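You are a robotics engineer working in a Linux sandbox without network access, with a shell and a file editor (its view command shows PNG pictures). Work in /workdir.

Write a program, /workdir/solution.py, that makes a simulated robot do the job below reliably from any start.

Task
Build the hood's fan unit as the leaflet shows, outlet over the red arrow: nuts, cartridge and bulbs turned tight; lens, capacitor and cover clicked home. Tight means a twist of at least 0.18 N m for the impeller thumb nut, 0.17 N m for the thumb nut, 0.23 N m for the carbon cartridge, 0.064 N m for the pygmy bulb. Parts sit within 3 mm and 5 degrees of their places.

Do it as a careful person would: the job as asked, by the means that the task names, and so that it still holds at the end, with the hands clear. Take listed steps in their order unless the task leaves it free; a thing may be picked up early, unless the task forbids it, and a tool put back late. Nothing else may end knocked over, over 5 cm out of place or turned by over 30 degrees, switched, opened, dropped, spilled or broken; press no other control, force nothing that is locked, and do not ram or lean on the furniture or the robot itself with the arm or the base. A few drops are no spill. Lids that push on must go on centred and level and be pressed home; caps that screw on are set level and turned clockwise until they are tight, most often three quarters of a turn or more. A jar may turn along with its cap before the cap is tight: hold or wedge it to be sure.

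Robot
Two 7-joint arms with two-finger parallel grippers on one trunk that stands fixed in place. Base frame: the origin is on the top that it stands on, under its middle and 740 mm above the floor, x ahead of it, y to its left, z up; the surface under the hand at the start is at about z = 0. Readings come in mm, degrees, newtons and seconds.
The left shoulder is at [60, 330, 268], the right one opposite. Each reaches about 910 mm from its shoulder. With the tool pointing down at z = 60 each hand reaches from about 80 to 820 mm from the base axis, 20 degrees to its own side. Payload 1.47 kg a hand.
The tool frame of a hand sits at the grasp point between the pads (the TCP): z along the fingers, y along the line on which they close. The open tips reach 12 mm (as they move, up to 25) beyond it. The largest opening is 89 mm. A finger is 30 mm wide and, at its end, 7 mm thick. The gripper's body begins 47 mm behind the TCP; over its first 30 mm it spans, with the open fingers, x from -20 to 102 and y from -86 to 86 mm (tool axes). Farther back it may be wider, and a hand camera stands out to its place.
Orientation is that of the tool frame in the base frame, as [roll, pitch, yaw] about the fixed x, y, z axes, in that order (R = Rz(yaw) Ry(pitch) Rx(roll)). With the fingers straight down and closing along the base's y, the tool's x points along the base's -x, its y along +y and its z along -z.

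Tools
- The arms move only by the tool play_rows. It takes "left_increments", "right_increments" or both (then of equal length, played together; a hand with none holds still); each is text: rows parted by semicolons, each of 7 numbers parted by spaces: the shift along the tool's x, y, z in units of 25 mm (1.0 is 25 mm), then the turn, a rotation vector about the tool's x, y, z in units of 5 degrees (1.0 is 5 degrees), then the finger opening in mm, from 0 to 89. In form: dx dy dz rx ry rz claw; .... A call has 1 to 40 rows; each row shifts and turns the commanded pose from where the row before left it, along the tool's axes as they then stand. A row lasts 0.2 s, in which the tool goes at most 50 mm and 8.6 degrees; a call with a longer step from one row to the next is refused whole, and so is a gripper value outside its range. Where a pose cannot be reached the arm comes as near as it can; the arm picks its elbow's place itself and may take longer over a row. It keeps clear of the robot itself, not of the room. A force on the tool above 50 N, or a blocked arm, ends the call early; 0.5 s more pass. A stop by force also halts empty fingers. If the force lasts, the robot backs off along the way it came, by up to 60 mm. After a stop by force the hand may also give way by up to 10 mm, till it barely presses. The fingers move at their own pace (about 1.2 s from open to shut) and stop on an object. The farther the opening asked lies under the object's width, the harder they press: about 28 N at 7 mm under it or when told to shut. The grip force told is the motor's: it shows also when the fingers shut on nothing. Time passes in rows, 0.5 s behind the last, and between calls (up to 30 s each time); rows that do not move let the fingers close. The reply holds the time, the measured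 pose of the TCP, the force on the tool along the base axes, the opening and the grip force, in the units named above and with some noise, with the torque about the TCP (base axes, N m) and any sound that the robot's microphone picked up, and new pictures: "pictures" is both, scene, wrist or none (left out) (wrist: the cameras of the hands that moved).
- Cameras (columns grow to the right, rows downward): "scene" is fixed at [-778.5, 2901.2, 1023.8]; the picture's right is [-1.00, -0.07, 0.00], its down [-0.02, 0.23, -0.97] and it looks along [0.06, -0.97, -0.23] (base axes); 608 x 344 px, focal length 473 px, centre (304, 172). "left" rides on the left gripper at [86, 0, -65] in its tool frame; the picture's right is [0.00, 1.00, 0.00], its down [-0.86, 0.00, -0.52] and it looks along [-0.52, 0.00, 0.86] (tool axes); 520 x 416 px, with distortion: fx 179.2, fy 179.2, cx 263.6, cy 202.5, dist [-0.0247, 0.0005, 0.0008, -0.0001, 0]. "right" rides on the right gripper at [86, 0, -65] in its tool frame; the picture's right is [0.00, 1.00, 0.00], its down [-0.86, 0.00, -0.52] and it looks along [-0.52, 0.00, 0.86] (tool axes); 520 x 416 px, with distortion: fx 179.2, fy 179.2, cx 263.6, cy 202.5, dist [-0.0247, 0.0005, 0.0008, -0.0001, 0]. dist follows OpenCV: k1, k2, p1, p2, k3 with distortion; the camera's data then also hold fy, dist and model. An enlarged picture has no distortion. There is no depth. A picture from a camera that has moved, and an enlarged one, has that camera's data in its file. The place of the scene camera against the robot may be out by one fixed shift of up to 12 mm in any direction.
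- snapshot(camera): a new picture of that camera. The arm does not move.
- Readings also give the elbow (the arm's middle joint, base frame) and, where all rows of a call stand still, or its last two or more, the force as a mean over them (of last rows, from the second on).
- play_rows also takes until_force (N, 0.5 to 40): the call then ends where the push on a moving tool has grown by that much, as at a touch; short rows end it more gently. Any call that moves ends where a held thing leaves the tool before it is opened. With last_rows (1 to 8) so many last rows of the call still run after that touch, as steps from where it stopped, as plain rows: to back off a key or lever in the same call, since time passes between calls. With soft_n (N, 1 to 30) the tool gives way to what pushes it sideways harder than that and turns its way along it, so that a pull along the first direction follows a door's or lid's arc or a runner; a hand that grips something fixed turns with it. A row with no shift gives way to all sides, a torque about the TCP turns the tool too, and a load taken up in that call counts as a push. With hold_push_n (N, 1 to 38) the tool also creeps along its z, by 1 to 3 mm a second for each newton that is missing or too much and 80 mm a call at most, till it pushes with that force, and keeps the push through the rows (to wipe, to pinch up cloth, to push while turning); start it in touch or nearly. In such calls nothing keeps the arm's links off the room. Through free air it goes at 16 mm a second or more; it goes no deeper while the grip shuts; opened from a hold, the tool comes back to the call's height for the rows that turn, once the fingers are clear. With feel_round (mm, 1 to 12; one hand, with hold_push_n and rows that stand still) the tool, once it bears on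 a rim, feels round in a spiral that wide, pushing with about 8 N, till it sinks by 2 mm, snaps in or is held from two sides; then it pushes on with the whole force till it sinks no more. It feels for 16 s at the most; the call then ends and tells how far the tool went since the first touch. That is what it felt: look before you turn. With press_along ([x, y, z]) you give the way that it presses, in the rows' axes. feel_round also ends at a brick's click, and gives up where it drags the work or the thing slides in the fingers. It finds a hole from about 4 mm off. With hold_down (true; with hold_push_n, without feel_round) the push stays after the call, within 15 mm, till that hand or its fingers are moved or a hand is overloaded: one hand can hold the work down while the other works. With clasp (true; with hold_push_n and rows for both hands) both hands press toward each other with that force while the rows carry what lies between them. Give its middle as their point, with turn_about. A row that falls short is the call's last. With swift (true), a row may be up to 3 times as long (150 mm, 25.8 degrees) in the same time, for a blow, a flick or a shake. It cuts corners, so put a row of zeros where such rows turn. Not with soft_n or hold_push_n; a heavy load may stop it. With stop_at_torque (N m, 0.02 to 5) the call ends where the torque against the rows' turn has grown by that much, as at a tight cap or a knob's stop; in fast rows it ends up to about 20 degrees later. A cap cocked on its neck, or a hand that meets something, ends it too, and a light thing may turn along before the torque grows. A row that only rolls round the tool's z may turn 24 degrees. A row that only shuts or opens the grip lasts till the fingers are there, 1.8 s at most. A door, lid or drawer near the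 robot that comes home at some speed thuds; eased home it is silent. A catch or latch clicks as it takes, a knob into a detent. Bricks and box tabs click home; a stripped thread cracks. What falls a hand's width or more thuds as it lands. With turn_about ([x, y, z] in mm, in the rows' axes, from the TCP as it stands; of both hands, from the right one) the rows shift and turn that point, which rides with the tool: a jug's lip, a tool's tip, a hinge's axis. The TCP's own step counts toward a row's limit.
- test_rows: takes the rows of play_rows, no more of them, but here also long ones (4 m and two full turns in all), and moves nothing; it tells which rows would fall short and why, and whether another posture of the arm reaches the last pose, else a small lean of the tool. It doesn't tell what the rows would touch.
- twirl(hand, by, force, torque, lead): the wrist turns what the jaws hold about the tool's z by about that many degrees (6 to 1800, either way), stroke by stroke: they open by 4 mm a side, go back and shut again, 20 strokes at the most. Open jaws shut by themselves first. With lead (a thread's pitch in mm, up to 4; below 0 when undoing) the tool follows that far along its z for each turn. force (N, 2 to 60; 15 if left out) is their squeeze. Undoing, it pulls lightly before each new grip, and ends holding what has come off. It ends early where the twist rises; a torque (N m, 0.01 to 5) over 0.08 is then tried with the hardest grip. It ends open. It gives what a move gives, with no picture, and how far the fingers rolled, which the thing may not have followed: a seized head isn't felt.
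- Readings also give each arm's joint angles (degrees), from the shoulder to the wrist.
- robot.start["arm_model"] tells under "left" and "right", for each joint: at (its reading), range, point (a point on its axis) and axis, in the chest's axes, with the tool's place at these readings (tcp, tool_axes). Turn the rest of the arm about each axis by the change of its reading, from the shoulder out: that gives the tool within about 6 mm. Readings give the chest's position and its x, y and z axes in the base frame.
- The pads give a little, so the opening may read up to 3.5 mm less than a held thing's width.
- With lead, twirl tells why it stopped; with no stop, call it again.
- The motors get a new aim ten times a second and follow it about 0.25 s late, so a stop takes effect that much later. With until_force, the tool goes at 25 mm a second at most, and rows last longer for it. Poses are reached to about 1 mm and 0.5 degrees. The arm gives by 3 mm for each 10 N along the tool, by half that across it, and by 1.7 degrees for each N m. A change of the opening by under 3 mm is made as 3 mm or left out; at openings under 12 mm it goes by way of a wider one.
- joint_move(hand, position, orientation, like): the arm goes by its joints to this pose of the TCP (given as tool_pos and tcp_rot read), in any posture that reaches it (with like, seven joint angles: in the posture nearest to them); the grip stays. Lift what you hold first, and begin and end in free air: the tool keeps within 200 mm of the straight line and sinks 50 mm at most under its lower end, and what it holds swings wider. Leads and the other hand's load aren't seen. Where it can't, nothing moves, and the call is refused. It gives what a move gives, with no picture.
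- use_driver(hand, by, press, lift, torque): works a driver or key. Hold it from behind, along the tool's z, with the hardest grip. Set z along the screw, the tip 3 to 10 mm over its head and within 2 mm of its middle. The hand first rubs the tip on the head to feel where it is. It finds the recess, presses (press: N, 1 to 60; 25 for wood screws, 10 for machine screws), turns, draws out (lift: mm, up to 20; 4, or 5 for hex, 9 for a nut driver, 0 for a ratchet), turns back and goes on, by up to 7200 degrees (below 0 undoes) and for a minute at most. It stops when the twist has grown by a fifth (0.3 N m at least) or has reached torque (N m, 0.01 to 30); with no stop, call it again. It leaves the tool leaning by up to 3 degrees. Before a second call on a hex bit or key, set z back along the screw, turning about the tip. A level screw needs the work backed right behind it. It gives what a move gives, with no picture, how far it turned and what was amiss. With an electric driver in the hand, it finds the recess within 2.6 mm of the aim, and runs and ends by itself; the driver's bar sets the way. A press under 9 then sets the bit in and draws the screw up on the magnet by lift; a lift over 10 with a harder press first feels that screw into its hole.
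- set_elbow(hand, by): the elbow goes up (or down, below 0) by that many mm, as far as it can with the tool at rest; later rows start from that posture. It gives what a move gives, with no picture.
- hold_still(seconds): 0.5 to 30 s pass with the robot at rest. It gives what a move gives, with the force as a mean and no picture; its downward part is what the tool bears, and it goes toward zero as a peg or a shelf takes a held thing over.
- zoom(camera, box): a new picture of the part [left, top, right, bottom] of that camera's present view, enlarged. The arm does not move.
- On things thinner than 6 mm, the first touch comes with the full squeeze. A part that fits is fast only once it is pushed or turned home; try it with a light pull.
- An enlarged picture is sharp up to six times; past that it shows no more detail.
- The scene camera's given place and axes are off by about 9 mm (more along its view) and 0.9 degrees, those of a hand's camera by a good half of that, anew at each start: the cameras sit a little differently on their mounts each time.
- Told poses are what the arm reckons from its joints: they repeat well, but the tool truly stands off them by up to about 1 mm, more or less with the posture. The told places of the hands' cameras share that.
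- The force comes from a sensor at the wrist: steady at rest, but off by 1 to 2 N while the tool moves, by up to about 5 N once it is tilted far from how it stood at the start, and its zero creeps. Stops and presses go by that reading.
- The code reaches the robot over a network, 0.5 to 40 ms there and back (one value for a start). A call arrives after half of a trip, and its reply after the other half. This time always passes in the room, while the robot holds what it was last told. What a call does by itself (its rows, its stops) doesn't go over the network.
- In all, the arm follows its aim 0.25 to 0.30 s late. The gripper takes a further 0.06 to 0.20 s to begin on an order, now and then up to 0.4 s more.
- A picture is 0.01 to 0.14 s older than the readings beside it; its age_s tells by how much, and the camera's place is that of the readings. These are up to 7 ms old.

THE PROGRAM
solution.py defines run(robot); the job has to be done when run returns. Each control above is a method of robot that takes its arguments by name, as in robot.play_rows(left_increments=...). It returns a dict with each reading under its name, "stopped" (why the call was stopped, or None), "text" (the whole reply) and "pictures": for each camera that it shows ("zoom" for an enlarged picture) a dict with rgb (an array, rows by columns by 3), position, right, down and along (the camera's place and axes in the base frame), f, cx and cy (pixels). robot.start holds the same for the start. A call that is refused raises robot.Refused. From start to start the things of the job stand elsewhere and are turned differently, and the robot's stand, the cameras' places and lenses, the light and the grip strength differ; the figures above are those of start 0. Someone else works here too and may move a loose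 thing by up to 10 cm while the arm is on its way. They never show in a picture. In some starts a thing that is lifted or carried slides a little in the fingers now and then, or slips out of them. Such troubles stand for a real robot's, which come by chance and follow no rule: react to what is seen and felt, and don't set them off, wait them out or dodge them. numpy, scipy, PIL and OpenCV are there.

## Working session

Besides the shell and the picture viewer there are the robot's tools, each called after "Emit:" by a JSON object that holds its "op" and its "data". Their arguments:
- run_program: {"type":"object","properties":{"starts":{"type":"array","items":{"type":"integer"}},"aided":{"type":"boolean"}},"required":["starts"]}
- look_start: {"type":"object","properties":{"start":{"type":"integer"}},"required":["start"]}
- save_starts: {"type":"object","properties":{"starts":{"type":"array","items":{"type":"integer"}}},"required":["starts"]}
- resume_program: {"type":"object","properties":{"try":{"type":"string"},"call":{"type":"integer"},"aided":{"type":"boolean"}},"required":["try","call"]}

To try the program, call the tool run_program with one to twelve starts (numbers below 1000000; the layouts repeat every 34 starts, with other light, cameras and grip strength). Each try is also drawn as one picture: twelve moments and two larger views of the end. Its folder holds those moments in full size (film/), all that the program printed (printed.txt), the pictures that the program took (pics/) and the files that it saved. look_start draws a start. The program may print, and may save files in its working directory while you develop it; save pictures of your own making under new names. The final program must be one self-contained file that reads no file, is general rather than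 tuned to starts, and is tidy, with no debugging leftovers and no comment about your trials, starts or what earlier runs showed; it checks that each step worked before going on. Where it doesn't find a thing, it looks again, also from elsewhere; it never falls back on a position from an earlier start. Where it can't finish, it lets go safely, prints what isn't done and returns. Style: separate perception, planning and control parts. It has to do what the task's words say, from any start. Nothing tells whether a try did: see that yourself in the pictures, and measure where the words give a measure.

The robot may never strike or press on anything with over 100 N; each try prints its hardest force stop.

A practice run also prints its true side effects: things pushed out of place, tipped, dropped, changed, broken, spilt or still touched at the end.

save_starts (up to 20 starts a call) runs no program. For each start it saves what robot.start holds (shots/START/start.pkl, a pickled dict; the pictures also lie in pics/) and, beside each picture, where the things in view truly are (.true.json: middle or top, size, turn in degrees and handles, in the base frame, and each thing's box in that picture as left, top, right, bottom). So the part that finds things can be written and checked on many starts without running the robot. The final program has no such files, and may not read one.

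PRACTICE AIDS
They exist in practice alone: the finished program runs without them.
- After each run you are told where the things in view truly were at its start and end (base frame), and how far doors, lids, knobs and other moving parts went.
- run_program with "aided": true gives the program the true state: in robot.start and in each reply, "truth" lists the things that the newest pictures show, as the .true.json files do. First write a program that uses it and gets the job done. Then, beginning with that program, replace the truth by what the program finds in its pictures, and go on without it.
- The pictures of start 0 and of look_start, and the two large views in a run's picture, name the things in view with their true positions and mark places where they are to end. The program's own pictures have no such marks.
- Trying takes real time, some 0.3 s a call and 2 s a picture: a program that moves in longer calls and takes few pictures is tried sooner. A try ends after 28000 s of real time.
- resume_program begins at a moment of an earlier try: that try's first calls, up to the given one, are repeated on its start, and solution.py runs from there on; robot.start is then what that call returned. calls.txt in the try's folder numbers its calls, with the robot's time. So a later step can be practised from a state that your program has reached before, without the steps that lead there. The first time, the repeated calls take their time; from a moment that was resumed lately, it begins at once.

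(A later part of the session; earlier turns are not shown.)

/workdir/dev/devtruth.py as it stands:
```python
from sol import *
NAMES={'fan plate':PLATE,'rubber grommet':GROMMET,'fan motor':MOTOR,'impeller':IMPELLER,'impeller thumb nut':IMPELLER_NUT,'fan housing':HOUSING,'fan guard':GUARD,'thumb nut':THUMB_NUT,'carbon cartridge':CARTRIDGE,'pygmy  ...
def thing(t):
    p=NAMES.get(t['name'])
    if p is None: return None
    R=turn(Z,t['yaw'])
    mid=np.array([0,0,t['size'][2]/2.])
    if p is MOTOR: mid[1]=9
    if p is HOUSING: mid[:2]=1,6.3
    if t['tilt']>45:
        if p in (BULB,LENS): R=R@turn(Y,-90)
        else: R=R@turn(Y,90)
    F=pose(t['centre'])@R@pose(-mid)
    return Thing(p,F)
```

```bash
cd /workdir; cat src/f_control.py; cat dev/dbg.py; cat dev/t_plan.py dev/t_a.py
```

```text
# =============================================================================
# Control: one arm, its gripper and its camera
# =============================================================================

class Trouble(Exception):
    """A step did not go as it should."""


class Link:
    """The robot, with its latest readings."""

    def __init__(self, robot):
        self.robot, self.readings = robot, robot.start
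        self.clicked = False   # whether a catch has been heard

    def call(self, tool, **arguments):
        try:
            reply = getattr(self.robot, tool)(**arguments)
        except self.robot.Refused as refusal:
            raise Trouble(f"{tool} was refused: {refusal}") from None
        if "left_tool_pos" in reply:
            self.readings = reply
            self.clicked |= any("snap" in line or "click" in line for line in reply["text"].splitlines() if "heard" in line)
        return reply


ROW_SHIFT, ROW_TURN, MOST_ROWS = 25.0, 5.0, 40


class Arm:
    def __init__(self, link, hand):
        self.link, self.hand = link, hand
        start = link.readings
        chest = pose(start["chest position"], np.array(start["chest axes"]).T)
        self.kinematics = Kinematics(start["arm_model"][hand], chest)
        lens = start["pictures"][hand]
        self.focal, self.centre = lens["f"], np.array([lens["cx"], lens["cy"]])
        self.size = np.array(np.shape(lens["rgb"])[1::-1])
        self.eye, self.blinds = Eye(), []
        self.aim = self.tool        # the commanded pose
        self.grip = FULL_OPENING    # the commanded opening

    def reading(self, name):
        return np.array(self.link.readings[f"{self.hand}_{name}"], float)

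    @property
    def tool(self):
        return pose(self.reading("tool_pos"), Rotation.from_euler("xyz", self.reading("tcp_rot"), True).as_matrix())

    @property
    def joints(self):
        return self.reading("joint angles")

    @property
    def width(self):
        return float(self.reading("width"))

    def rows(self, path, step, turn_step):
        """Rows along a path of poses, each at most `step` mm and `turn_step` degrees long."""
        knots = [self.aim, *path]
        turns = [rotation_vector(inverse(a) @ b) for a, b in zip(knots, knots[1:])]
        places = np.array([knot[:3, 3] for knot in knots])
        lengths = np.maximum(np.linalg.norm(np.diff(places, axis=0), axis=1) / step,
                             np.linalg.norm(turns, axis=1) / turn_step)
        marks = np.r_[0, np.cumsum(lengths + 1e-6)]
        rows, before = [], self.aim
        for mark in np.linspace(0, marks[-1], int(marks[-1] - 1e-3) + 2)[1:]:
            i = min(np.searchsorted(marks, mark) - 1, len(turns) - 1)
            share = (mark - marks[i]) / (marks[i + 1] - marks[i])
            after = pose(places[i] + share * (places[i + 1] - places[i]),
                         (knots[i] @ twist(np.r_[0, 0, 0, share * turns[i]]))[:3, :3])
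            change, before = inverse(before) @ after, after
            rows.append(np.r_[change[:3, 3] / ROW_SHIFT, rotation_vector(change) / ROW_TURN])
        return rows

    def increments(self, rows):
        text = ";".join(" ".join(f"{value:.6f}" for value in (*row, self.grip)) for row in rows)
        return {f"{self.hand}_increments": text}

    def play(self, rows, **options):
        """Play rows; returns the last reply."""
        for first in range(0, len(rows), MOST_ROWS):
            batch = rows[first:first + MOST_ROWS]
            reply = self.link.call("play_rows", **self.increments(batch), **options)
            for row in batch:
                self.aim = self.aim @ twist(np.r_[row[:3] * ROW_SHIFT, row[3:] * ROW_TURN])
            if reply["stopped"] or "out of reach" in reply["text"] or "hold_push_n" in options:
                self.aim = self.tool
                break
        return reply

    def move(self, *path, step=42.0, turn_step=8.0, still=1, **options):
        return self.play(self.rows(path, step, turn_step) + [np.zeros(6)] * still, **options)

    def go(self, *path, **options):
        """A move through free air, which has to arrive."""
        reply = self.move(*path, **options)
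        if reply["stopped"] or np.linalg.norm(self.tool[:3, 3] - path[-1][:3, 3]) > 6:
            raise Trouble(f"the {self.hand} arm did not get through: {reply['stopped'] or 'out of reach'}")

    def reaches(self, *path):
        stretch = 1 + len(self.rows(path, 42.0, 8.0)) // MOST_ROWS
        reply = self.link.call("test_rows", **self.increments(self.rows(path, 42.0 * stretch, 8.0 * stretch)))
        if "short by" in reply["text"]: log("test_rows", reply["text"][reply["text"].find("(row"):][:150])
        return "short by" not in reply["text"]

    def jump(self, tool, like=None):
        """Go by the joints, into the easiest posture or one `like` another. Returns whether there was a way."""
        joints = self.kinematics.postures([tool], like)[0][0]
        angles = Rotation.from_matrix(tool[:3, :3]).as_euler("xyz", degrees=True)
        try:
            reply = self.link.call("joint_move", hand=self.hand, position=tool[:3, 3].tolist(),
                                   orientation=angles.tolist(), like=joints.tolist())
        except Trouble:
            return False
        self.aim = tool
        if reply["stopped"]:
            self.aim = self.tool
            raise Trouble(f"the {self.hand} arm was stopped: {reply['stopped']}")
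        return True

    def settle(self, tool):
        """Come to a pose as closely as the arm's steps allow."""
        self.go(tool, step=20.0)
        for _ in range(2):
            error = tool[:3, 3] - self.tool[:3, 3]
            if np.abs(error[:2]).max() < 0.62 and abs(error[2]) < 0.9:
                break
            self.go(pose(np.where(np.abs(error) > 0.55, error, 0)) @ self.aim)
        self.aim = tool

        self.grip = float(np.clip(opening, 0, FULL_OPENING))
        return self.play([np.zeros(6)] * 2)

    def holding(self):
        """Whether something keeps the fingers from the opening asked."""
        return self.width > self.grip + 1.5

    def twist(self):
        return self.reading("ft_torque")[2]

    def roll(self, angle, pitch=0.0, pace=23.5, still=0, **options):
        """Turn about the tool's z, following a thread of this pitch."""
        count = int(abs(angle) / pace) + 1
        row = np.r_[0, 0, pitch * angle / 360 / ROW_SHIFT, 0, 0, angle / ROW_TURN] / count
        return self.play([row] * count + [np.zeros(6)] * still, **options)

    def lower(self, height, force, step=2.5):
        """Go straight down to this height, or until the push has grown by `force`."""
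        return self.move(shift(z=height - self.tool[2, 3]) @ self.aim, step=step, until_force=force, still=0)

    def feel_round(self, width):
        """Feel for a hole below what the hand holds."""
        down = -self.aim[2, :3]
        return self.play([np.zeros(6)] * 3, hold_push_n=8, feel_round=width, press_along=down.tolist())

    def picture(self, box):
        reply = self.link.call("zoom", camera=self.hand, box=[float(value) for value in box])
        hand = Thing(Part("hand", hand_shape(round(self.width))[1]), self.tool)
        return Picture(reply["pictures"]["zoom"], self.eye, [hand, *self.blinds])

    def look_at(self, points, border=10.0):
        """An enlarged picture that takes in these points, and `border` mm around them."""
        local = apply(inverse(self.tool @ CAMERA @ self.eye.mount), points)
        depth = np.maximum(local[:, 2:], 30)
        slant = local[:, :2] / depth
        low = np.maximum(self.centre + self.focal * (slant - border / depth).min(0), 0)
        high = np.minimum(self.centre + self.focal * (slant + border / depth).max(0), self.size)
        half = self.size / 2 * np.clip(((high - low) / self.size).max(), 1 / 6, 1)
        middle = np.clip((low + high) / 2, half, self.size - half)
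        return self.picture([*(middle - half), *(middle + half)])

    def tiles(self):
        """Four enlarged pictures of all that the camera sees ahead of the hand."""
        step = 0.32 * self.size
        corners = [np.array([self.centre[0] + i * step[0], j * step[1]]) for i in (-1, 0) for j in (0, 1)]
        return [self.picture([*corner, *(corner + step)]) for corner in corners]
import os
os.environ['OMP_NUM_THREADS']='1'
import sol, pickle, time, resource, traceback
from devtruth import *
np.set_printoptions(precision=2,suppress=True,linewidth=200)
N=[0]; CALLS=[0]; CLOCK=[0]; T0=time.time()
def log(*a):
    print('[%d %.0f]'%(CALLS[0],CLOCK[0]),*[round(float(x),3) if isinstance(x,(float,np.floating)) else x for x in a],flush=True)
sol.log=log
_fit=sol.fit_edges
def draw(p,things,others,motion):
    im=(255*(p.rgb[...,::-1]/255.)**0.7).astype(np.uint8).copy()
    pts,_=sol.visible_edges(p,[Thing(t.part,motion@t.frame) for t in things],others)
    for u,v in p.project(pts)[0]: im[int(v+.5),int(u+.5)]=(0,255,0)
    return im[::-1,::-1]
def fit(pictures,things,pivot,freedom,spreads=FINE,others=(),**k):
    f=_fit(pictures,things,pivot,freedom,spreads,others,**k)
    if SAVE[0] and len(pictures)<=2 and spreads is not SEARCH:
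        for p in pictures:
            N[0]+=1; cv2.imwrite('f_c%04d_%03d_%s.jpg'%(CALLS[0],N[0],things[0].part.name.replace(' ','')),draw(p,things,others,f.motion),[1,88])
    return f
SAVE=[True]
sol.fit_edges=fit
_call=sol.Link.call
def call(self,tool,**k):
    CALLS[0]+=1
    try: r=_call(self,tool,**k)
    except sol.Trouble as e:
        log('REFUSED',str(e)[:200]); raise
    CLOCK[0]=r.get('clock',CLOCK[0])
    if r.get('truth'): self.truth=r['truth']
    h=[x for x in r['text'].split('\n') if 'heard' in x]
    if h: log('HEARD',h)
    s=r.get('stopped')
    if s and 'as much as was asked' not in s and 'torque' not in s and 'twist' not in s: log('STOPPED',s)
    return r
sol.Link.call=call
def extra(r): return [x for x in r['text'].split('\n') if not x.startswith(('left_','right_','chest','clock','truth'))]
def _ids():
    d={'P'+k:v for k,v in vars(sol).items() if isinstance(v,sol.Part)}; d['ROUND']=sol.ROUND
    d.update({'S'+s.name:s for s in sol.STEPS})
    for k,p in list(d.items()):
        if isinstance(p,sol.Part): d.update({k+'g%d'%i:g for i,g in enumerate(p.grasps+p.last_resorts)})
    return d
def link(job): return job.pilot.link
def save(job):
    L=link(job); ids={id(v):k for k,v in _ids().items()}; ids[id(L.robot)]='robot'
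    class P(pickle.Pickler):
        def persistent_id(self,o): return ids.get(id(o))
    r=L.readings; L.readings={k:v for k,v in r.items() if k!='pictures'}
    P(open('state_%d.pkl'%CALLS[0],'wb')).dump(job); L.readings=r
def restore(robot,run,call):
    import glob
    ids=_ids(); ids['robot']=robot
    class U(pickle.Unpickler):
        def persistent_load(self,k): return ids[k]
    CALLS[0]=call
    return U(open(glob.glob('/workdir/runs/%03d_*/state_%d.pkl'%(run,call))[0],'rb')).load()
def show(arm,tag,r=None):
    log(tag,'t',arm.link.readings['clock'],arm.tool[:3,3],'yaw',heading(arm.tool[:2,0]),'F',arm.reading('ft_force'),'T',arm.link.readings[arm.hand+'_ft_torque'],'w',arm.width,arm.reading('grasp_force'),'j7',arm.joints[6],*(extra(r) if r else []))
def snap(arm,points,border,name):
    p=arm.look_at(points,border); cv2.imwrite('s_c%d_%s.jpg'%(CALLS[0],name),(255*(p.rgb[::-1,::-1,::-1]/255.)**0.7).astype(np.uint8)); return p
_jfit=sol.Job.fit
UNTIL=[None]
class Enough(Exception): pass
def jfit(self,seat):
    if seat in self.world.mounted: return
    if seat.name==UNTIL[0]: raise Enough()
    save(self); log('#### SAVED before',seat.name,'real %.0f cpu %.0f mem %d'%(time.time()-T0,time.process_time(),resource.getrusage(0).ru_maxrss/1024))
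    return _jfit(self,seat)
sol.Job.fit=jfit
def full(robot,until=None):
    UNTIL[0]=until
    try: sol.run(robot)
    except Enough: pass
    except Exception: print(traceback.format_exc())
    log('END real %.0f cpu %.0f mem %d'%(time.time()-T0,time.process_time(),resource.getrusage(0).ru_maxrss/1024))
def resume(robot,run,call,until=None):
    UNTIL[0]=until
    job=restore(robot,run,call); job.pilot.take_stock=lambda:None
    _s=save
    try:
        sol.Pilot.take_stock=lambda self:None; del job.pilot.take_stock
        job.run()
    except Enough: pass
    except Exception: print(traceback.format_exc())
    log('END real %.0f cpu %.0f mem %d'%(time.time()-T0,time.process_time(),resource.getrusage(0).ru_maxrss/1024))
import time,pickle,sys,sol
from devtruth import *
np.set_printoptions(precision=0,suppress=True,linewidth=180)
PARTS={p.name:p for p in vars(sol).values() if isinstance(p,Part)}
def world(s):
    st=pickle.load(open(f'../shots/{s}/start.pkl','rb'))
    P=Planner({h:Kinematics(st['arm_model'][h],pose(st['chest position'])) for h in HANDS})
    W=World(P.fixtures); W.table,pf,L,W.clutter=pickle.load(open('/tmp/world%d.pkl'%s,'rb')); W.plate=Thing(PLATE,pf); W.loose=[Thing(PARTS[n],f) for n,f in L]
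    return P,W
if __name__=='__main__':
  for s in map(int,sys.argv[1:]):
    P,W=world(s); t0=time.time(); line=[]
    for h in HANDS:
        sw=P.calibration_sweep(h,W.plate,World.room(W,*W.loose))
        if not sw or sw.last-sw.first<230: line.append('CAL %s %s'%(h,sw and (sw.first,sw.last)))
    for seat in STEPS:
        goal=W.plate.frame@seat.frame; out=[]
        th=min([t for t in W.loose if t.part is seat.part],key=lambda t:np.linalg.norm(t.middle-goal[:3,3])); worst=0
        for k in range(5):
            r=P.transfer(th,goal,seat.entry+15,W.room(th))
            if not r: out.append('NONE at %s'%th.middle); worst=99; break
            a,b,fin=r; out.append('%s%d %.0f,%.0f'%(a.hand[0],(seat.part.grasps+seat.part.last_resorts).index(a.grasp),a.cost,b.cost)); worst=max(worst,a.cost,b.cost)
            if fin: break
            th.frame=b.frame
        if seat.thread:
            g=seat.part.grasps[0]; sws=[P.sweep(h,goal@g.frame,g.width+SLACK,W.room(th),40) for h in HANDS]
            wd=max([x.last-x.first for x in sws if x],default=0)
            if wd<(100 if seat.part is BULB else 220): out.append('SWEEP %d'%wd); worst=99
        if worst>11 or len(out)>1: line.append('%s: %s'%(seat.name,' > '.join(out)))
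        W.loose.remove(th); W.mounted[seat]=seat.frame
    print(s,'%.0fs'%(time.time()-t0),' | '.join(line),flush=True)
from t_plan import *
np.set_printoptions(precision=1)
def mount(W,n):
    for seat in STEPS[:n]:
        W.mounted[seat]=seat.frame
        th=[t for t in W.loose if t.part is seat.part][0]; W.loose.remove(th)
def why(P,h,t,room,op):
    K=P.kinematics[h]; q,c=K.postures([t]); q=q[0]; up,fore=K.links(q); gr=apply(t,hand_outline(89)[1][::4])
    return 'c %.0f hand %.0f fore-room %.0f fore-idle %.0f grip-idle %.0f grip-upper %.0f'%(c[0],room.hand_gap(t,op),room.gap(fore[3:],85)-47,P.idle[h].query(fore)[0].min()-110,P.idle[h].query(gr)[0].min()-55,cKDTree(up).query(gr)[0].min()-55)
P,W=world(0); mount(W,8)
seat=STEPS[8]; goal=W.plate.frame@seat.frame; g=seat.part.grasps[0]; room=W.room(); h='right'
m=P.wrist_centred(h,goal@g.frame)
for r in range(-150,151,60): print(r,why(P,h,m@turn(Z,r),room,34))
for s in (32,23):
    P,W=world(s); mount(W,13); seat=STEPS[13]; goal=W.plate.frame@seat.frame; room=W.room(); print(s,goal[:3,3],heading(goal[:2,0]))
    for i,g in enumerate(COVER.grasps):
        for sp in COVER.symmetry:
            t=goal@sp@g.frame
            if room.hand_gap(t,g.opening)>1:
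                for h in HANDS:
                    if P.kinematics[h].postures([t])[1][0]<99: print(i,h,round(heading(t[:2,0])),why(P,h,t,room,g.opening))
```

```bash
cd /workdir; sed -n 1,270p src/h_job.py
```

```text
# =============================================================================
# Control: getting about and looking round
# =============================================================================

def log(*a):
    pass


PASSING_HEIGHT = 105.0   # of an empty hand, over the table
CARRYING_HEIGHT = 45.0   # of a part, so that it hasn't far to fall


class Pilot:
    """Moves one arm at a time, with the other parked."""

    def __init__(self, robot):
        self.link = Link(robot)
        self.arms = {hand: Arm(self.link, hand) for hand in HANDS}
        self.planner = Planner({hand: arm.kinematics for hand, arm in self.arms.items()})
        self.world = World(self.planner.fixtures)
        self.parked = set()
        for arm in self.arms.values():
            arm.blinds = self.planner.fixtures

    def glide(self, arm, tool, load=None, onward=()):
        """Go by rows, if the present posture gets there and on through the poses `onward`. Returns whether it did."""
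        body = hand_outline(round(arm.grip))[1]
        if load:
            body = np.r_[body, apply(load.held, thinned(load.thing.part.shape.surface, 10))]
        path = self.planner.route(arm.hand, arm.aim, arm.joints, tool, body, CARRYING_HEIGHT if load else PASSING_HEIGHT,
                                  self.world.room(load and load.thing))
        if path is None or not arm.reaches(*path, *onward):
            log("no glide", path is None)
            return False
        arm.go(*path, step=35 if load else 45)
        return True

    def rise(self, arm, load=None):
        above = self.planner.clear_above(arm.hand, arm.aim)
        if np.linalg.norm(above[:3, 3] - arm.aim[:3, 3]) > 20 and not self.glide(arm, above, load):
            arm.move(shift(z=above[2, 3] - arm.aim[2, 3]) @ arm.aim, above)

    def swing(self, arm, tool, like=None):
        """Go by the joints from one high pose to another."""
        side = SIDE[arm.hand]
        if not (arm.jump(tool, like) or any(arm.jump(shift(x, side * y, 340) @ downward(side * 45)) and arm.jump(tool, like)
                                            for x, y in ((330, 560), (400, 200)))):
            raise Trouble(f"the {arm.hand} arm found no way")

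    def travel(self, arm, tool, load=None, onward=()):
        """Take the hand to a pose from which it can go `onward`: directly, or else over everything."""
        if not self.glide(arm, tool, load, onward):
            self.rise(arm, load)
            self.swing(arm, self.planner.clear_above(arm.hand, tool), arm.kinematics.postures([tool, *onward])[0][-1])
            if not self.glide(arm, tool, load, onward):
                raise Trouble(f"the {arm.hand} arm found no way down")

    def park(self, arm):
        if arm.hand not in self.parked:
            self.rise(arm)
            self.swing(arm, parking(arm.hand))
            self.parked.add(arm.hand)

    def use(self, hand):
        """The arm of this hand, with the other out of its way."""
        for other in self.arms.values():
            if other.hand != hand:
                self.park(other)
        self.parked.discard(hand)
        return self.arms[hand]

    def survey(self, x, stops):
        """Pictures of the whole table."""
        pictures = []
        for hand, ys in stops.items():
            arm = self.use(hand)
            arm.grip = FULL_OPENING
            self.rise(arm)
            self.swing(arm, viewpoint(hand, x, ys[0]))
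            for y in ys:
                arm.go(viewpoint(hand, x, y))
                pictures += arm.tiles()
            arm.eye.learn_wood([picture for picture in pictures if picture.eye is arm.eye])
        return pictures

    def calibrate(self, hand):
        """Find how a camera sits on its mount, from views of the plate."""
        arm, plate = self.use(hand), self.world.plate
        sweep = self.planner.calibration_sweep(hand, plate, self.world.room())
        if sweep is None:
            raise Trouble(f"the {hand} hand can't get over the plate")
        views = [sweep.tool @ turn(Z, roll) for roll in np.linspace(max(sweep.first, -120), min(sweep.last, 120), 4)]
        self.travel(arm, shift(z=110) @ views[0])
        pictures = [arm.look_at(plate.surface())]
        for view in views:
            arm.go(view)
            pictures += arm.tiles()
        fit = fit_edges(pictures, [plate], plate.frame, [7, 7, 0.5, 0.1, 0.1, 2], (10, 10, 8, 8, *COARSE),
                        mount_freedom=np.array([5, 5, 5, 0.6, 0.6, 0.6]))
        log("mount", hand, sweep.first, sweep.last, arm.eye.mount[:3, 3], rotation_vector(arm.eye.mount), fit.support)
        plate.frame = fit.motion @ plate.frame
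        return fit.support > 0.5

    def take_stock(self):
        """Find the plate, calibrate the cameras on it, and find everything else."""
        pictures = []
        for x, stops in SURVEYS:
            pictures += self.survey(x, stops)
            if self.world.plate is None:
                self.world.find_plate(pictures)
                if self.world.plate and not all(self.calibrate(hand) for hand in HANDS):
                    self.world.plate = None
            if self.world.plate:
                self.world.review(pictures)
                if not any(part.grasps for part in self.world.missing()):
                    return
        if self.world.plate is None:
            raise Trouble("the plate wasn't found")

    def views(self, target, offsets, count):
        """Take a hand to the easiest few of the places at which its camera has these offsets from `target`."""
        for _, hand, tool in self.planner.lookouts(target, target + np.array(offsets), self.world.room())[:count]:
            arm = self.use(hand)
            arm.grip = FULL_OPENING
            self.travel(arm, tool)
            yield arm

    def look_round(self, place, part):
        """Look afresh at the table round a place, and at all of it if that leaves the part missing."""
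        pictures = []
        for arm in self.views(place * [1, 1, 0], [(*polar(110, angle), 370) for angle in range(0, 360, 72)], 3):
            pictures += arm.tiles()
            self.world.review(pictures, place)
            if part not in self.world.missing():
                return
        for x, stops in SURVEYS:
            self.world.review(self.survey(x, stops))
            if part not in self.world.missing():
                return

    def find_top(self, thing):
        """Look at the ends of a thing, and turn its pose over if its top is at the other one."""
        axis, evidence = thing.frame[:3, 2], 0.0
        angles = range(0, 360, 60) if abs(axis[2]) > 0.9 else heading(axis) + np.array([0, 180, 25, 205, -25, 155])
        for arm in self.views(thing.middle, [(*polar(175, angle), 230) for angle in angles], 3):
            picture = arm.look_at(thing.surface(), 20)
            if self.world.confirm([picture], thing, 4, COARSE) is False:
                raise Trouble(f"the {thing.part.name} isn't where it was")
            evidence += uprightness(picture, thing, self.world.things(thing))
            log("ends", thing.part.name, end_hues(picture, thing, self.world.things(thing)), evidence)
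            if abs(evidence) > 0.7:
                break
        if evidence < 0:
            thing.frame = thing.frame @ shift(z=thing.part.shape.high[2]) @ turn(X, 180)


# =============================================================================
# Control: the job
# =============================================================================

LOOK_HEIGHT = 85.0    # over a grasp
SEATED = 2.4          # how far above its seat a part may seem to be
CLICK_FORCES = (30, 39)
PATIENCE = 8          # troubles in one step


@dataclass
class Load:
    """A part in a hand."""
    arm: Arm
    thing: Thing
    hold: Hold          # how and where it was taken
    held: np.ndarray    # the part in the tool frame

    def follow(self):
        self.thing.frame = self.arm.tool @ self.held

    def tool_for(self, frame):
        return frame @ inverse(self.held)

    def check(self):
        if not self.arm.holding():
            raise Trouble(f"the {self.thing.part.name} slipped out")


class Handler:
    """Takes parts up, carries them and puts them where they belong."""

    def __init__(self, pilot):
        self.pilot, self.world, self.planner = pilot, pilot.world, pilot.planner
        self.arm, self.load = None, None
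        self.target = None   # the pose at which the hand has its present task

    def reach(self, hand, tool, opening, height):
        """Take an empty hand to a height over a pose."""
        self.arm, self.target = self.pilot.use(hand), tool
        self.arm.grip = opening
        self.pilot.travel(self.arm, shift(z=height) @ tool, onward=[tool])

    def pick(self, thing, hold):
        grasp, part, thing.frame = hold.grasp, thing.part, hold.frame
        self.reach(hold.hand, hold.tool, grasp.opening, LOOK_HEIGHT)
        tips = apply(hold.tool, [0, 0, finger_reach(grasp.width)])[2]
        arm, hover = self.arm, min(thing.surface()[:, 2].max() - tips + 12, 55)
        for doubt, spreads in ((5, COARSE), (2, (3, 2, 1.5, *FINE))):
            if self.world.confirm([arm.look_at(thing.surface(), 2 * doubt + 6)], thing, doubt, spreads) is False:
                self.target = None
                raise Trouble(f"the {part.name} isn't where it was")
            tool = thing.frame @ grasp.frame
            if self.world.room(thing).hand_gap(tool, grasp.opening) < -0.5:
                raise Trouble(f"there is no room round the {part.name}")
            if math.dist((shift(z=hover) @ tool)[:3, 3], arm.tool[:3, 3]) > 1.2:
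                arm.settle(shift(z=hover) @ tool)
        arm.lower(tool[2, 3], 6, step=5)
        if arm.tool[2, 3] - tool[2, 3] > 3.5:
            raise Trouble(f"the fingers were stopped above the {part.name}")
        arm.set_grip(grasp.width - part.squeeze)
        log("gripped", arm.tool[:3, 3] - tool[:3, 3], arm.width, grasp.width, arm.reading("grasp_force"), arm.reading("ft_force"))
        if not arm.holding() or abs(arm.width - grasp.width) > 3.5:
            arm.set_grip(grasp.opening)
            raise Trouble(f"the fingers missed the {part.name}")
        self.world.confirm([arm.look_at(thing.surface(), 9)], thing, 1.5, (2, 1.5, *FINE))
        hold.frame = thing.frame
        self.load = Load(arm, thing, hold, inverse(arm.tool) @ thing.frame)
        arm.go(shift(z=30) @ arm.aim, step=12)
        self.load.check()

    def carry(self, frame, height):
        """Take the part in the hand to a height over a pose. Returns a picture from which its hold is measured anew."""
        load, arm, thing = self.load, self.arm, self.load.thing
        self.target = load.tool_for(frame)
        self.pilot.travel(arm, shift(z=height) @ self.target, load, [self.target])
        load.check()
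        load.follow()
        picture = arm.look_at(thing.surface(), 14)
        for freedom, spreads in (([0.7, 0.3, 1.5, 0.7, 2.5, 0.7], (3, 2.5, 2, 1.5, *FINE)),
                                 ([4, 0.4, 6, 1, 10, 1], (10, 8, *COARSE))):
            fit = fit_edges([picture], [thing], arm.tool, freedom, spreads, self.world.things(thing))
            change = inverse(arm.tool) @ fit.motion @ arm.tool
            log("in hand", change[:3, 3], rotation_vector(change), fit.support, fit.points)
            if fit.support > 0.5:
                thing.frame = fit.motion @ thing.frame
                break
        load.held = inverse(arm.tool) @ thing.frame
        return picture

    def let_go(self):
        self.arm.set_grip(self.load.hold.grasp.opening)
        self.load = None
        self.withdraw()

    def withdraw(self):
        self.arm.move(shift(z=60) @ self.arm.aim, step=20)

    def set_down(self, frame):
        self.carry(frame, 15)
        tool = self.load.tool_for(frame)
        self.arm.go(shift(z=7) @ tool)
        self.arm.lower(tool[2, 3] - 5, 3, step=2)
        log("set down", self.arm.tool[2, 3] - tool[2, 3])
        self.load.thing.frame = frame
        self.let_go()

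    def insert(self, seat, frame):
        """Put the part in the hand on its seat, spun like `frame`. Returns how far above the seat it rests."""
        load, arm, plate = self.load, self.arm, self.world.plate
        spun = inverse(plate.frame) @ frame
        for width in (3, 5, 7):
```

```bash
cd /workdir; sed -n 270,530p src/h_job.py
```

```text
        for width in (3, 5, 7):
            close = self.carry(plate.frame @ spun, seat.entry + 12)
            fit = fit_edges([close, arm.look_at(plate.surface(), 0)], self.world.assembly(), plate.frame,
                            [2, 2, 1, 0, 0, 0.8], (3, 2, 1.5, *FINE), [load.thing])
            log("plate", apply(fit.motion, frame[:3, 3]) - frame[:3, 3], rotation_vector(fit.motion), fit.support, fit.points)
            if fit.support < 0.4:
                raise Trouble("the plate isn't where it was")
            plate.frame = fit.motion @ plate.frame
            tool = load.tool_for(plate.frame @ spun)
            arm.settle(shift(z=seat.entry + 4) @ tool)
            for force, feeling in ((4, False), (8, False), (8, True)):
                if feeling:
                    arm.feel_round(width)
                arm.lower(tool[2, 3] - 3, force)
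                log("pushed", force, feeling, arm.tool[:3, 3] - tool[:3, 3], arm.reading("ft_force"))
                load.check()
                if arm.tool[2, 3] - tool[2, 3] < seat.gap:
                    load.follow()
                    return arm.tool[2, 3] - tool[2, 3]
            arm.go(shift(z=seat.entry + 12 + tool[2, 3] - arm.aim[2, 3]) @ arm.aim, step=8)
        raise Trouble(f"the {seat.part.name} doesn't go in")

    def press(self, thing, seat, forces):
        """Press on a part with the fingertips, with each of the forces in turn until it clicks."""
        top = thing.part.shape.high[2]
        holds = self.planner.holds(pressing(top), ROUND, self.world.plate.frame @ seat.frame, self.world.room(thing))
        if not holds:
            raise Trouble(f"there is no room to press on the {thing.part.name}")
        hold = min(holds.values(), key=lambda hold: hold.cost + HANDOVER_COST * (hold.hand != self.arm.hand))
        self.reach(hold.hand, hold.tool, hold.grasp.opening, seat.gap + 22)
        self.arm.set_grip(hold.grasp.opening)
        self.arm.settle(shift(z=seat.gap + 10) @ hold.tool)
        for force in forces:
            reply = self.arm.lower(hold.tool[2, 3] - 3 - force / 2.2, force, step=2)
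            log("pressed", force, self.arm.tool[:3, 3] - hold.tool[:3, 3], self.arm.reading("ft_force"), bool(reply["stopped"]))
            if self.arm.link.clicked:
                break
        self.arm.move(shift(z=25) @ self.arm.aim, step=12)
        self.arm.grip = FULL_OPENING / 2
        self.withdraw()

    def measure(self, thing):
        """Measure the height of a part on its guide. Returns whether it was seen there."""
        fit = fit_edges([self.arm.look_at(thing.surface(), 12)], [thing], thing.frame, [0.4, 0.4, 3, 0, 0, 0],
                        (3, 2, 1.5, *FINE), self.world.things(thing))
        log("measured", fit.support, fit.points)
        if fit.support > 0.33:
            thing.frame = fit.motion @ thing.frame
        return fit.support > 0.33

    def make_safe(self):
        """After a trouble: put down what is held, or forget what has been lost, and draw the hand back."""
        load = self.load
        if load and self.arm.holding():
            self.set_down(load.hold.frame)
        elif self.arm:
            if load:
                load.follow()
                self.world.loose.remove(load.thing)
                self.load = None
            self.withdraw()


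class Turning:
    """Turns the part in the hand down its thread, stroke by stroke."""

    def __init__(self, handler, seat):
        self.handler, self.thread, self.thing = handler, seat.thread, handler.load.thing
        self.grasp, self.goal = seat.part.grasps[0], handler.world.plate.frame @ seat.frame
        self.thing.frame = pose(self.thing.frame[:3, 3]) @ turn(Z, heading(self.thing.frame[:2, 0]))
        sweeps = [handler.planner.sweep(hand, self.goal @ self.grasp.frame, self.grasp.width + SLACK,
                                        handler.world.room(self.thing), 40) for hand in HANDS]
        if not any(sweeps):
            raise Trouble(f"there is no room to turn the {seat.part.name}")
        self.sweep = min(filter(None, sweeps), key=lambda sweep: sweep.cost + HANDOVER_COST * (sweep.hand != self.arm.hand))
        self.zeros = []   # the twist that the wrist reads with nothing to turn
        log("sweep", self.sweep.hand, self.sweep.first, self.sweep.last, self.sweep.cost)

    @property
    def arm(self):
        return self.handler.arm

    @property
    def roll(self):
        return self.sweep.roll(self.arm.aim)

    def next_grip(self):
        """The pose from which the longest stroke can be made."""
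        sweep, symmetry = self.sweep, self.thing.part.symmetry
        ahead = (sweep.roll(self.thing.frame @ self.grasp.frame) - sweep.first) % (360 / len(symmetry))
        tool = pose(self.thing.frame[:3, 3] - self.goal[:3, 3]) @ sweep.tool
        return tool @ turn(Z, sweep.first + (0 if symmetry is ROUND else ahead))

    def grip(self):
        self.zeros.append(self.arm.twist())
        self.arm.set_grip(self.grasp.width - self.thing.part.squeeze)
        if not self.arm.holding():
            raise Trouble(f"the {self.thing.part.name} isn't on its thread")

    def take_hold(self):
        """Keep the present hold if it serves for turning; else take the part anew, from straight above."""
        handler, sweep = self.handler, self.sweep
        if sweep.hand == self.arm.hand and self.arm.aim[2, 2] < -0.99 and sweep.first <= self.roll <= sweep.last:
            handler.load = None
            self.zeros.append(self.arm.twist())
            return
        handler.let_go()
        handler.reach(sweep.hand, self.next_grip(), self.grasp.opening, 45)
        handler.measure(self.thing)
        self.arm.settle(shift(z=35) @ self.next_grip())
        self.arm.lower(self.next_grip()[2, 3], 6, step=5)
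        self.grip()

    def wind_back(self):
        self.arm.set_grip(self.grasp.width + SLACK)
        self.handler.measure(self.thing)
        self.arm.roll(self.sweep.roll(self.next_grip()) - self.roll)
        self.arm.go(self.next_grip())
        self.grip()
        log("stroke", self.thing.frame[:3, 3] - self.goal[:3, 3], self.arm.width, self.zeros[-1])

    def is_tight(self, twists):
        """Whether these twists, one for each small step, show the thread's end: by their peak or by slipping fingers."""
        over = np.array(twists) - self.thread.twist
        return bool(over[-1] > 0.16 or min(over[-2:]) > 0.06 or len(over) > 15 and np.median(over[-12:]) > 0.01)

    def tighten(self):
        """Returns whether the part got tight."""
        thread, twists, snug = self.thread, [0.0], False
        self.take_hold()
        try:
            for _ in range(90):
                if self.sweep.last - self.roll < 8:
                    self.wind_back()
                start = self.roll
                if snug:
                    self.arm.roll(thread.step, still=2)
                    twists.append(self.arm.twist() - np.median(self.zeros))
                    snug = len(twists) < 4 or max(twists[-3:]) > 0.035 + 0.1 * thread.twist
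                else:
                    reply = self.arm.roll(self.sweep.last - start, thread.pitch, thread.pace, stop_at_torque=thread.snug)
                    snug, twists = bool(reply["stopped"]), [0.0]
                log("turned", self.sweep.roll(self.arm.tool) - start, snug, twists[-1], self.arm.reading("ft_force"))
                self.thing.frame = self.thing.frame @ turn(Z, start - self.roll)
                if self.is_tight(twists):
                    return True
            return False
        finally:
            self.arm.set_grip(self.grasp.width + SLACK)
            self.handler.withdraw()


class Job:
    def __init__(self, robot):
        self.pilot = Pilot(robot)
        self.handler = Handler(self.pilot)
        self.world, self.planner = self.pilot.world, self.pilot.planner
        self.thing = None        # the part that is being worked on
        self.right_way_up = []   # things whose ends have been told apart

    def choose(self, seat):
        """The nearest part for a seat that can be taken, with its next pick and place."""
        goal = self.world.plate.frame @ seat.frame
        things = [thing for thing in self.world.loose if thing.part is seat.part]
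        for self.thing in sorted(things, key=lambda thing: math.dist(thing.middle, goal[:3, 3])):
            if seat.part.ends_alike and self.thing not in self.right_way_up:
                self.pilot.find_top(self.thing)
                self.right_way_up.append(self.thing)
            plan = self.planner.transfer(self.thing, goal, seat.entry + 15, self.world.room(self.thing))
            if plan:
                return plan
        raise Trouble(f"there is no way to take the {seat.part.name}" if things else f"the {seat.part.name} wasn't found")

    def attempt(self, seat):
        """Take a part one move on toward its seat, and fit it if that move gets it there."""
        handler, link = self.handler, self.pilot.link
        taking, placing, final = self.choose(seat)
        thing = self.thing
        log("==", seat.name, taking.hand, (seat.part.grasps + seat.part.last_resorts).index(taking.grasp), taking.cost, placing.cost, final)
        handler.pick(thing, taking)
        if not final:
            handler.set_down(placing.frame)
            return
        link.clicked = False
        height = handler.insert(seat, placing.frame)
        if seat.thread:
            fast = Turning(handler, seat).tighten()
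        else:
            handler.let_go()
            if not link.clicked if seat.clicks else height > SEATED - 0.6:
                handler.press(thing, seat, CLICK_FORCES if seat.clicks else (8,))
            fast = link.clicked or not seat.clicks
        self.verify(thing, seat, fast)

    def verify(self, thing, seat, fast):
        """Count the part as fitted if it is fast and is seen on its seat."""
        goal = self.world.plate.frame @ seat.frame
        spin = turn(Z, heading(thing.frame[:2, 0]) - heading(goal[:2, 0]))
        thing.frame = goal @ spin
        seen = self.handler.measure(thing)
        log("fitted", seat.name, fast, seen, thing.frame[:3, 3] - goal[:3, 3])
        if not seen:
            raise Trouble(f"the {seat.part.name} isn't on its seat")
        if not fast or thing.frame[2, 3] - goal[2, 3] > SEATED:
            raise Trouble(f"the {seat.part.name} isn't home")
        self.world.loose.remove(thing)
        self.world.mounted[seat] = seat.frame @ spin

    def fit(self, seat):
        """Carry out one step of the leaflet, looking afresh after each trouble."""
        troubles, unsure = 0, False
        for _ in range(3 * PATIENCE):
            try:
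                if unsure:
                    self.handler.make_safe()
                    self.pilot.look_round((self.thing or self.world.plate).middle, seat.part)
                    unsure = False
                self.attempt(seat)
            except Trouble as trouble:
                print(f"{seat.name}: {trouble}")
                troubles, unsure = troubles + 1, True
                if self.handler.target is not None:
                    self.planner.setbacks.append((self.handler.arm.hand, self.handler.target))
            self.handler.target = None
            if seat in self.world.mounted:
                return
            if troubles == PATIENCE:
                break
        raise Trouble(f"the {seat.name} couldn't be fitted")

    def finish(self):
        """Leave the hands empty and clear of the work."""
        steps = [partial(self.pilot.park, arm) for arm in self.pilot.arms.values()]
        for step in [self.handler.make_safe] * bool(self.handler.load) + steps:
            try:
                step()
            except Trouble as trouble:
                print(f"While clearing away: {trouble}")

    def run(self):
        try:
            self.pilot.take_stock()
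            for seat in STEPS:
                self.fit(seat)
        except Trouble as trouble:
            print(f"Giving up: {trouble}")
        self.finish()
        undone = [seat.name for seat in STEPS if seat not in self.world.mounted]
        print("Not done: " + ", ".join(undone) if undone else "The fan unit is built.")


def run(robot):
    Job(robot).run()
```

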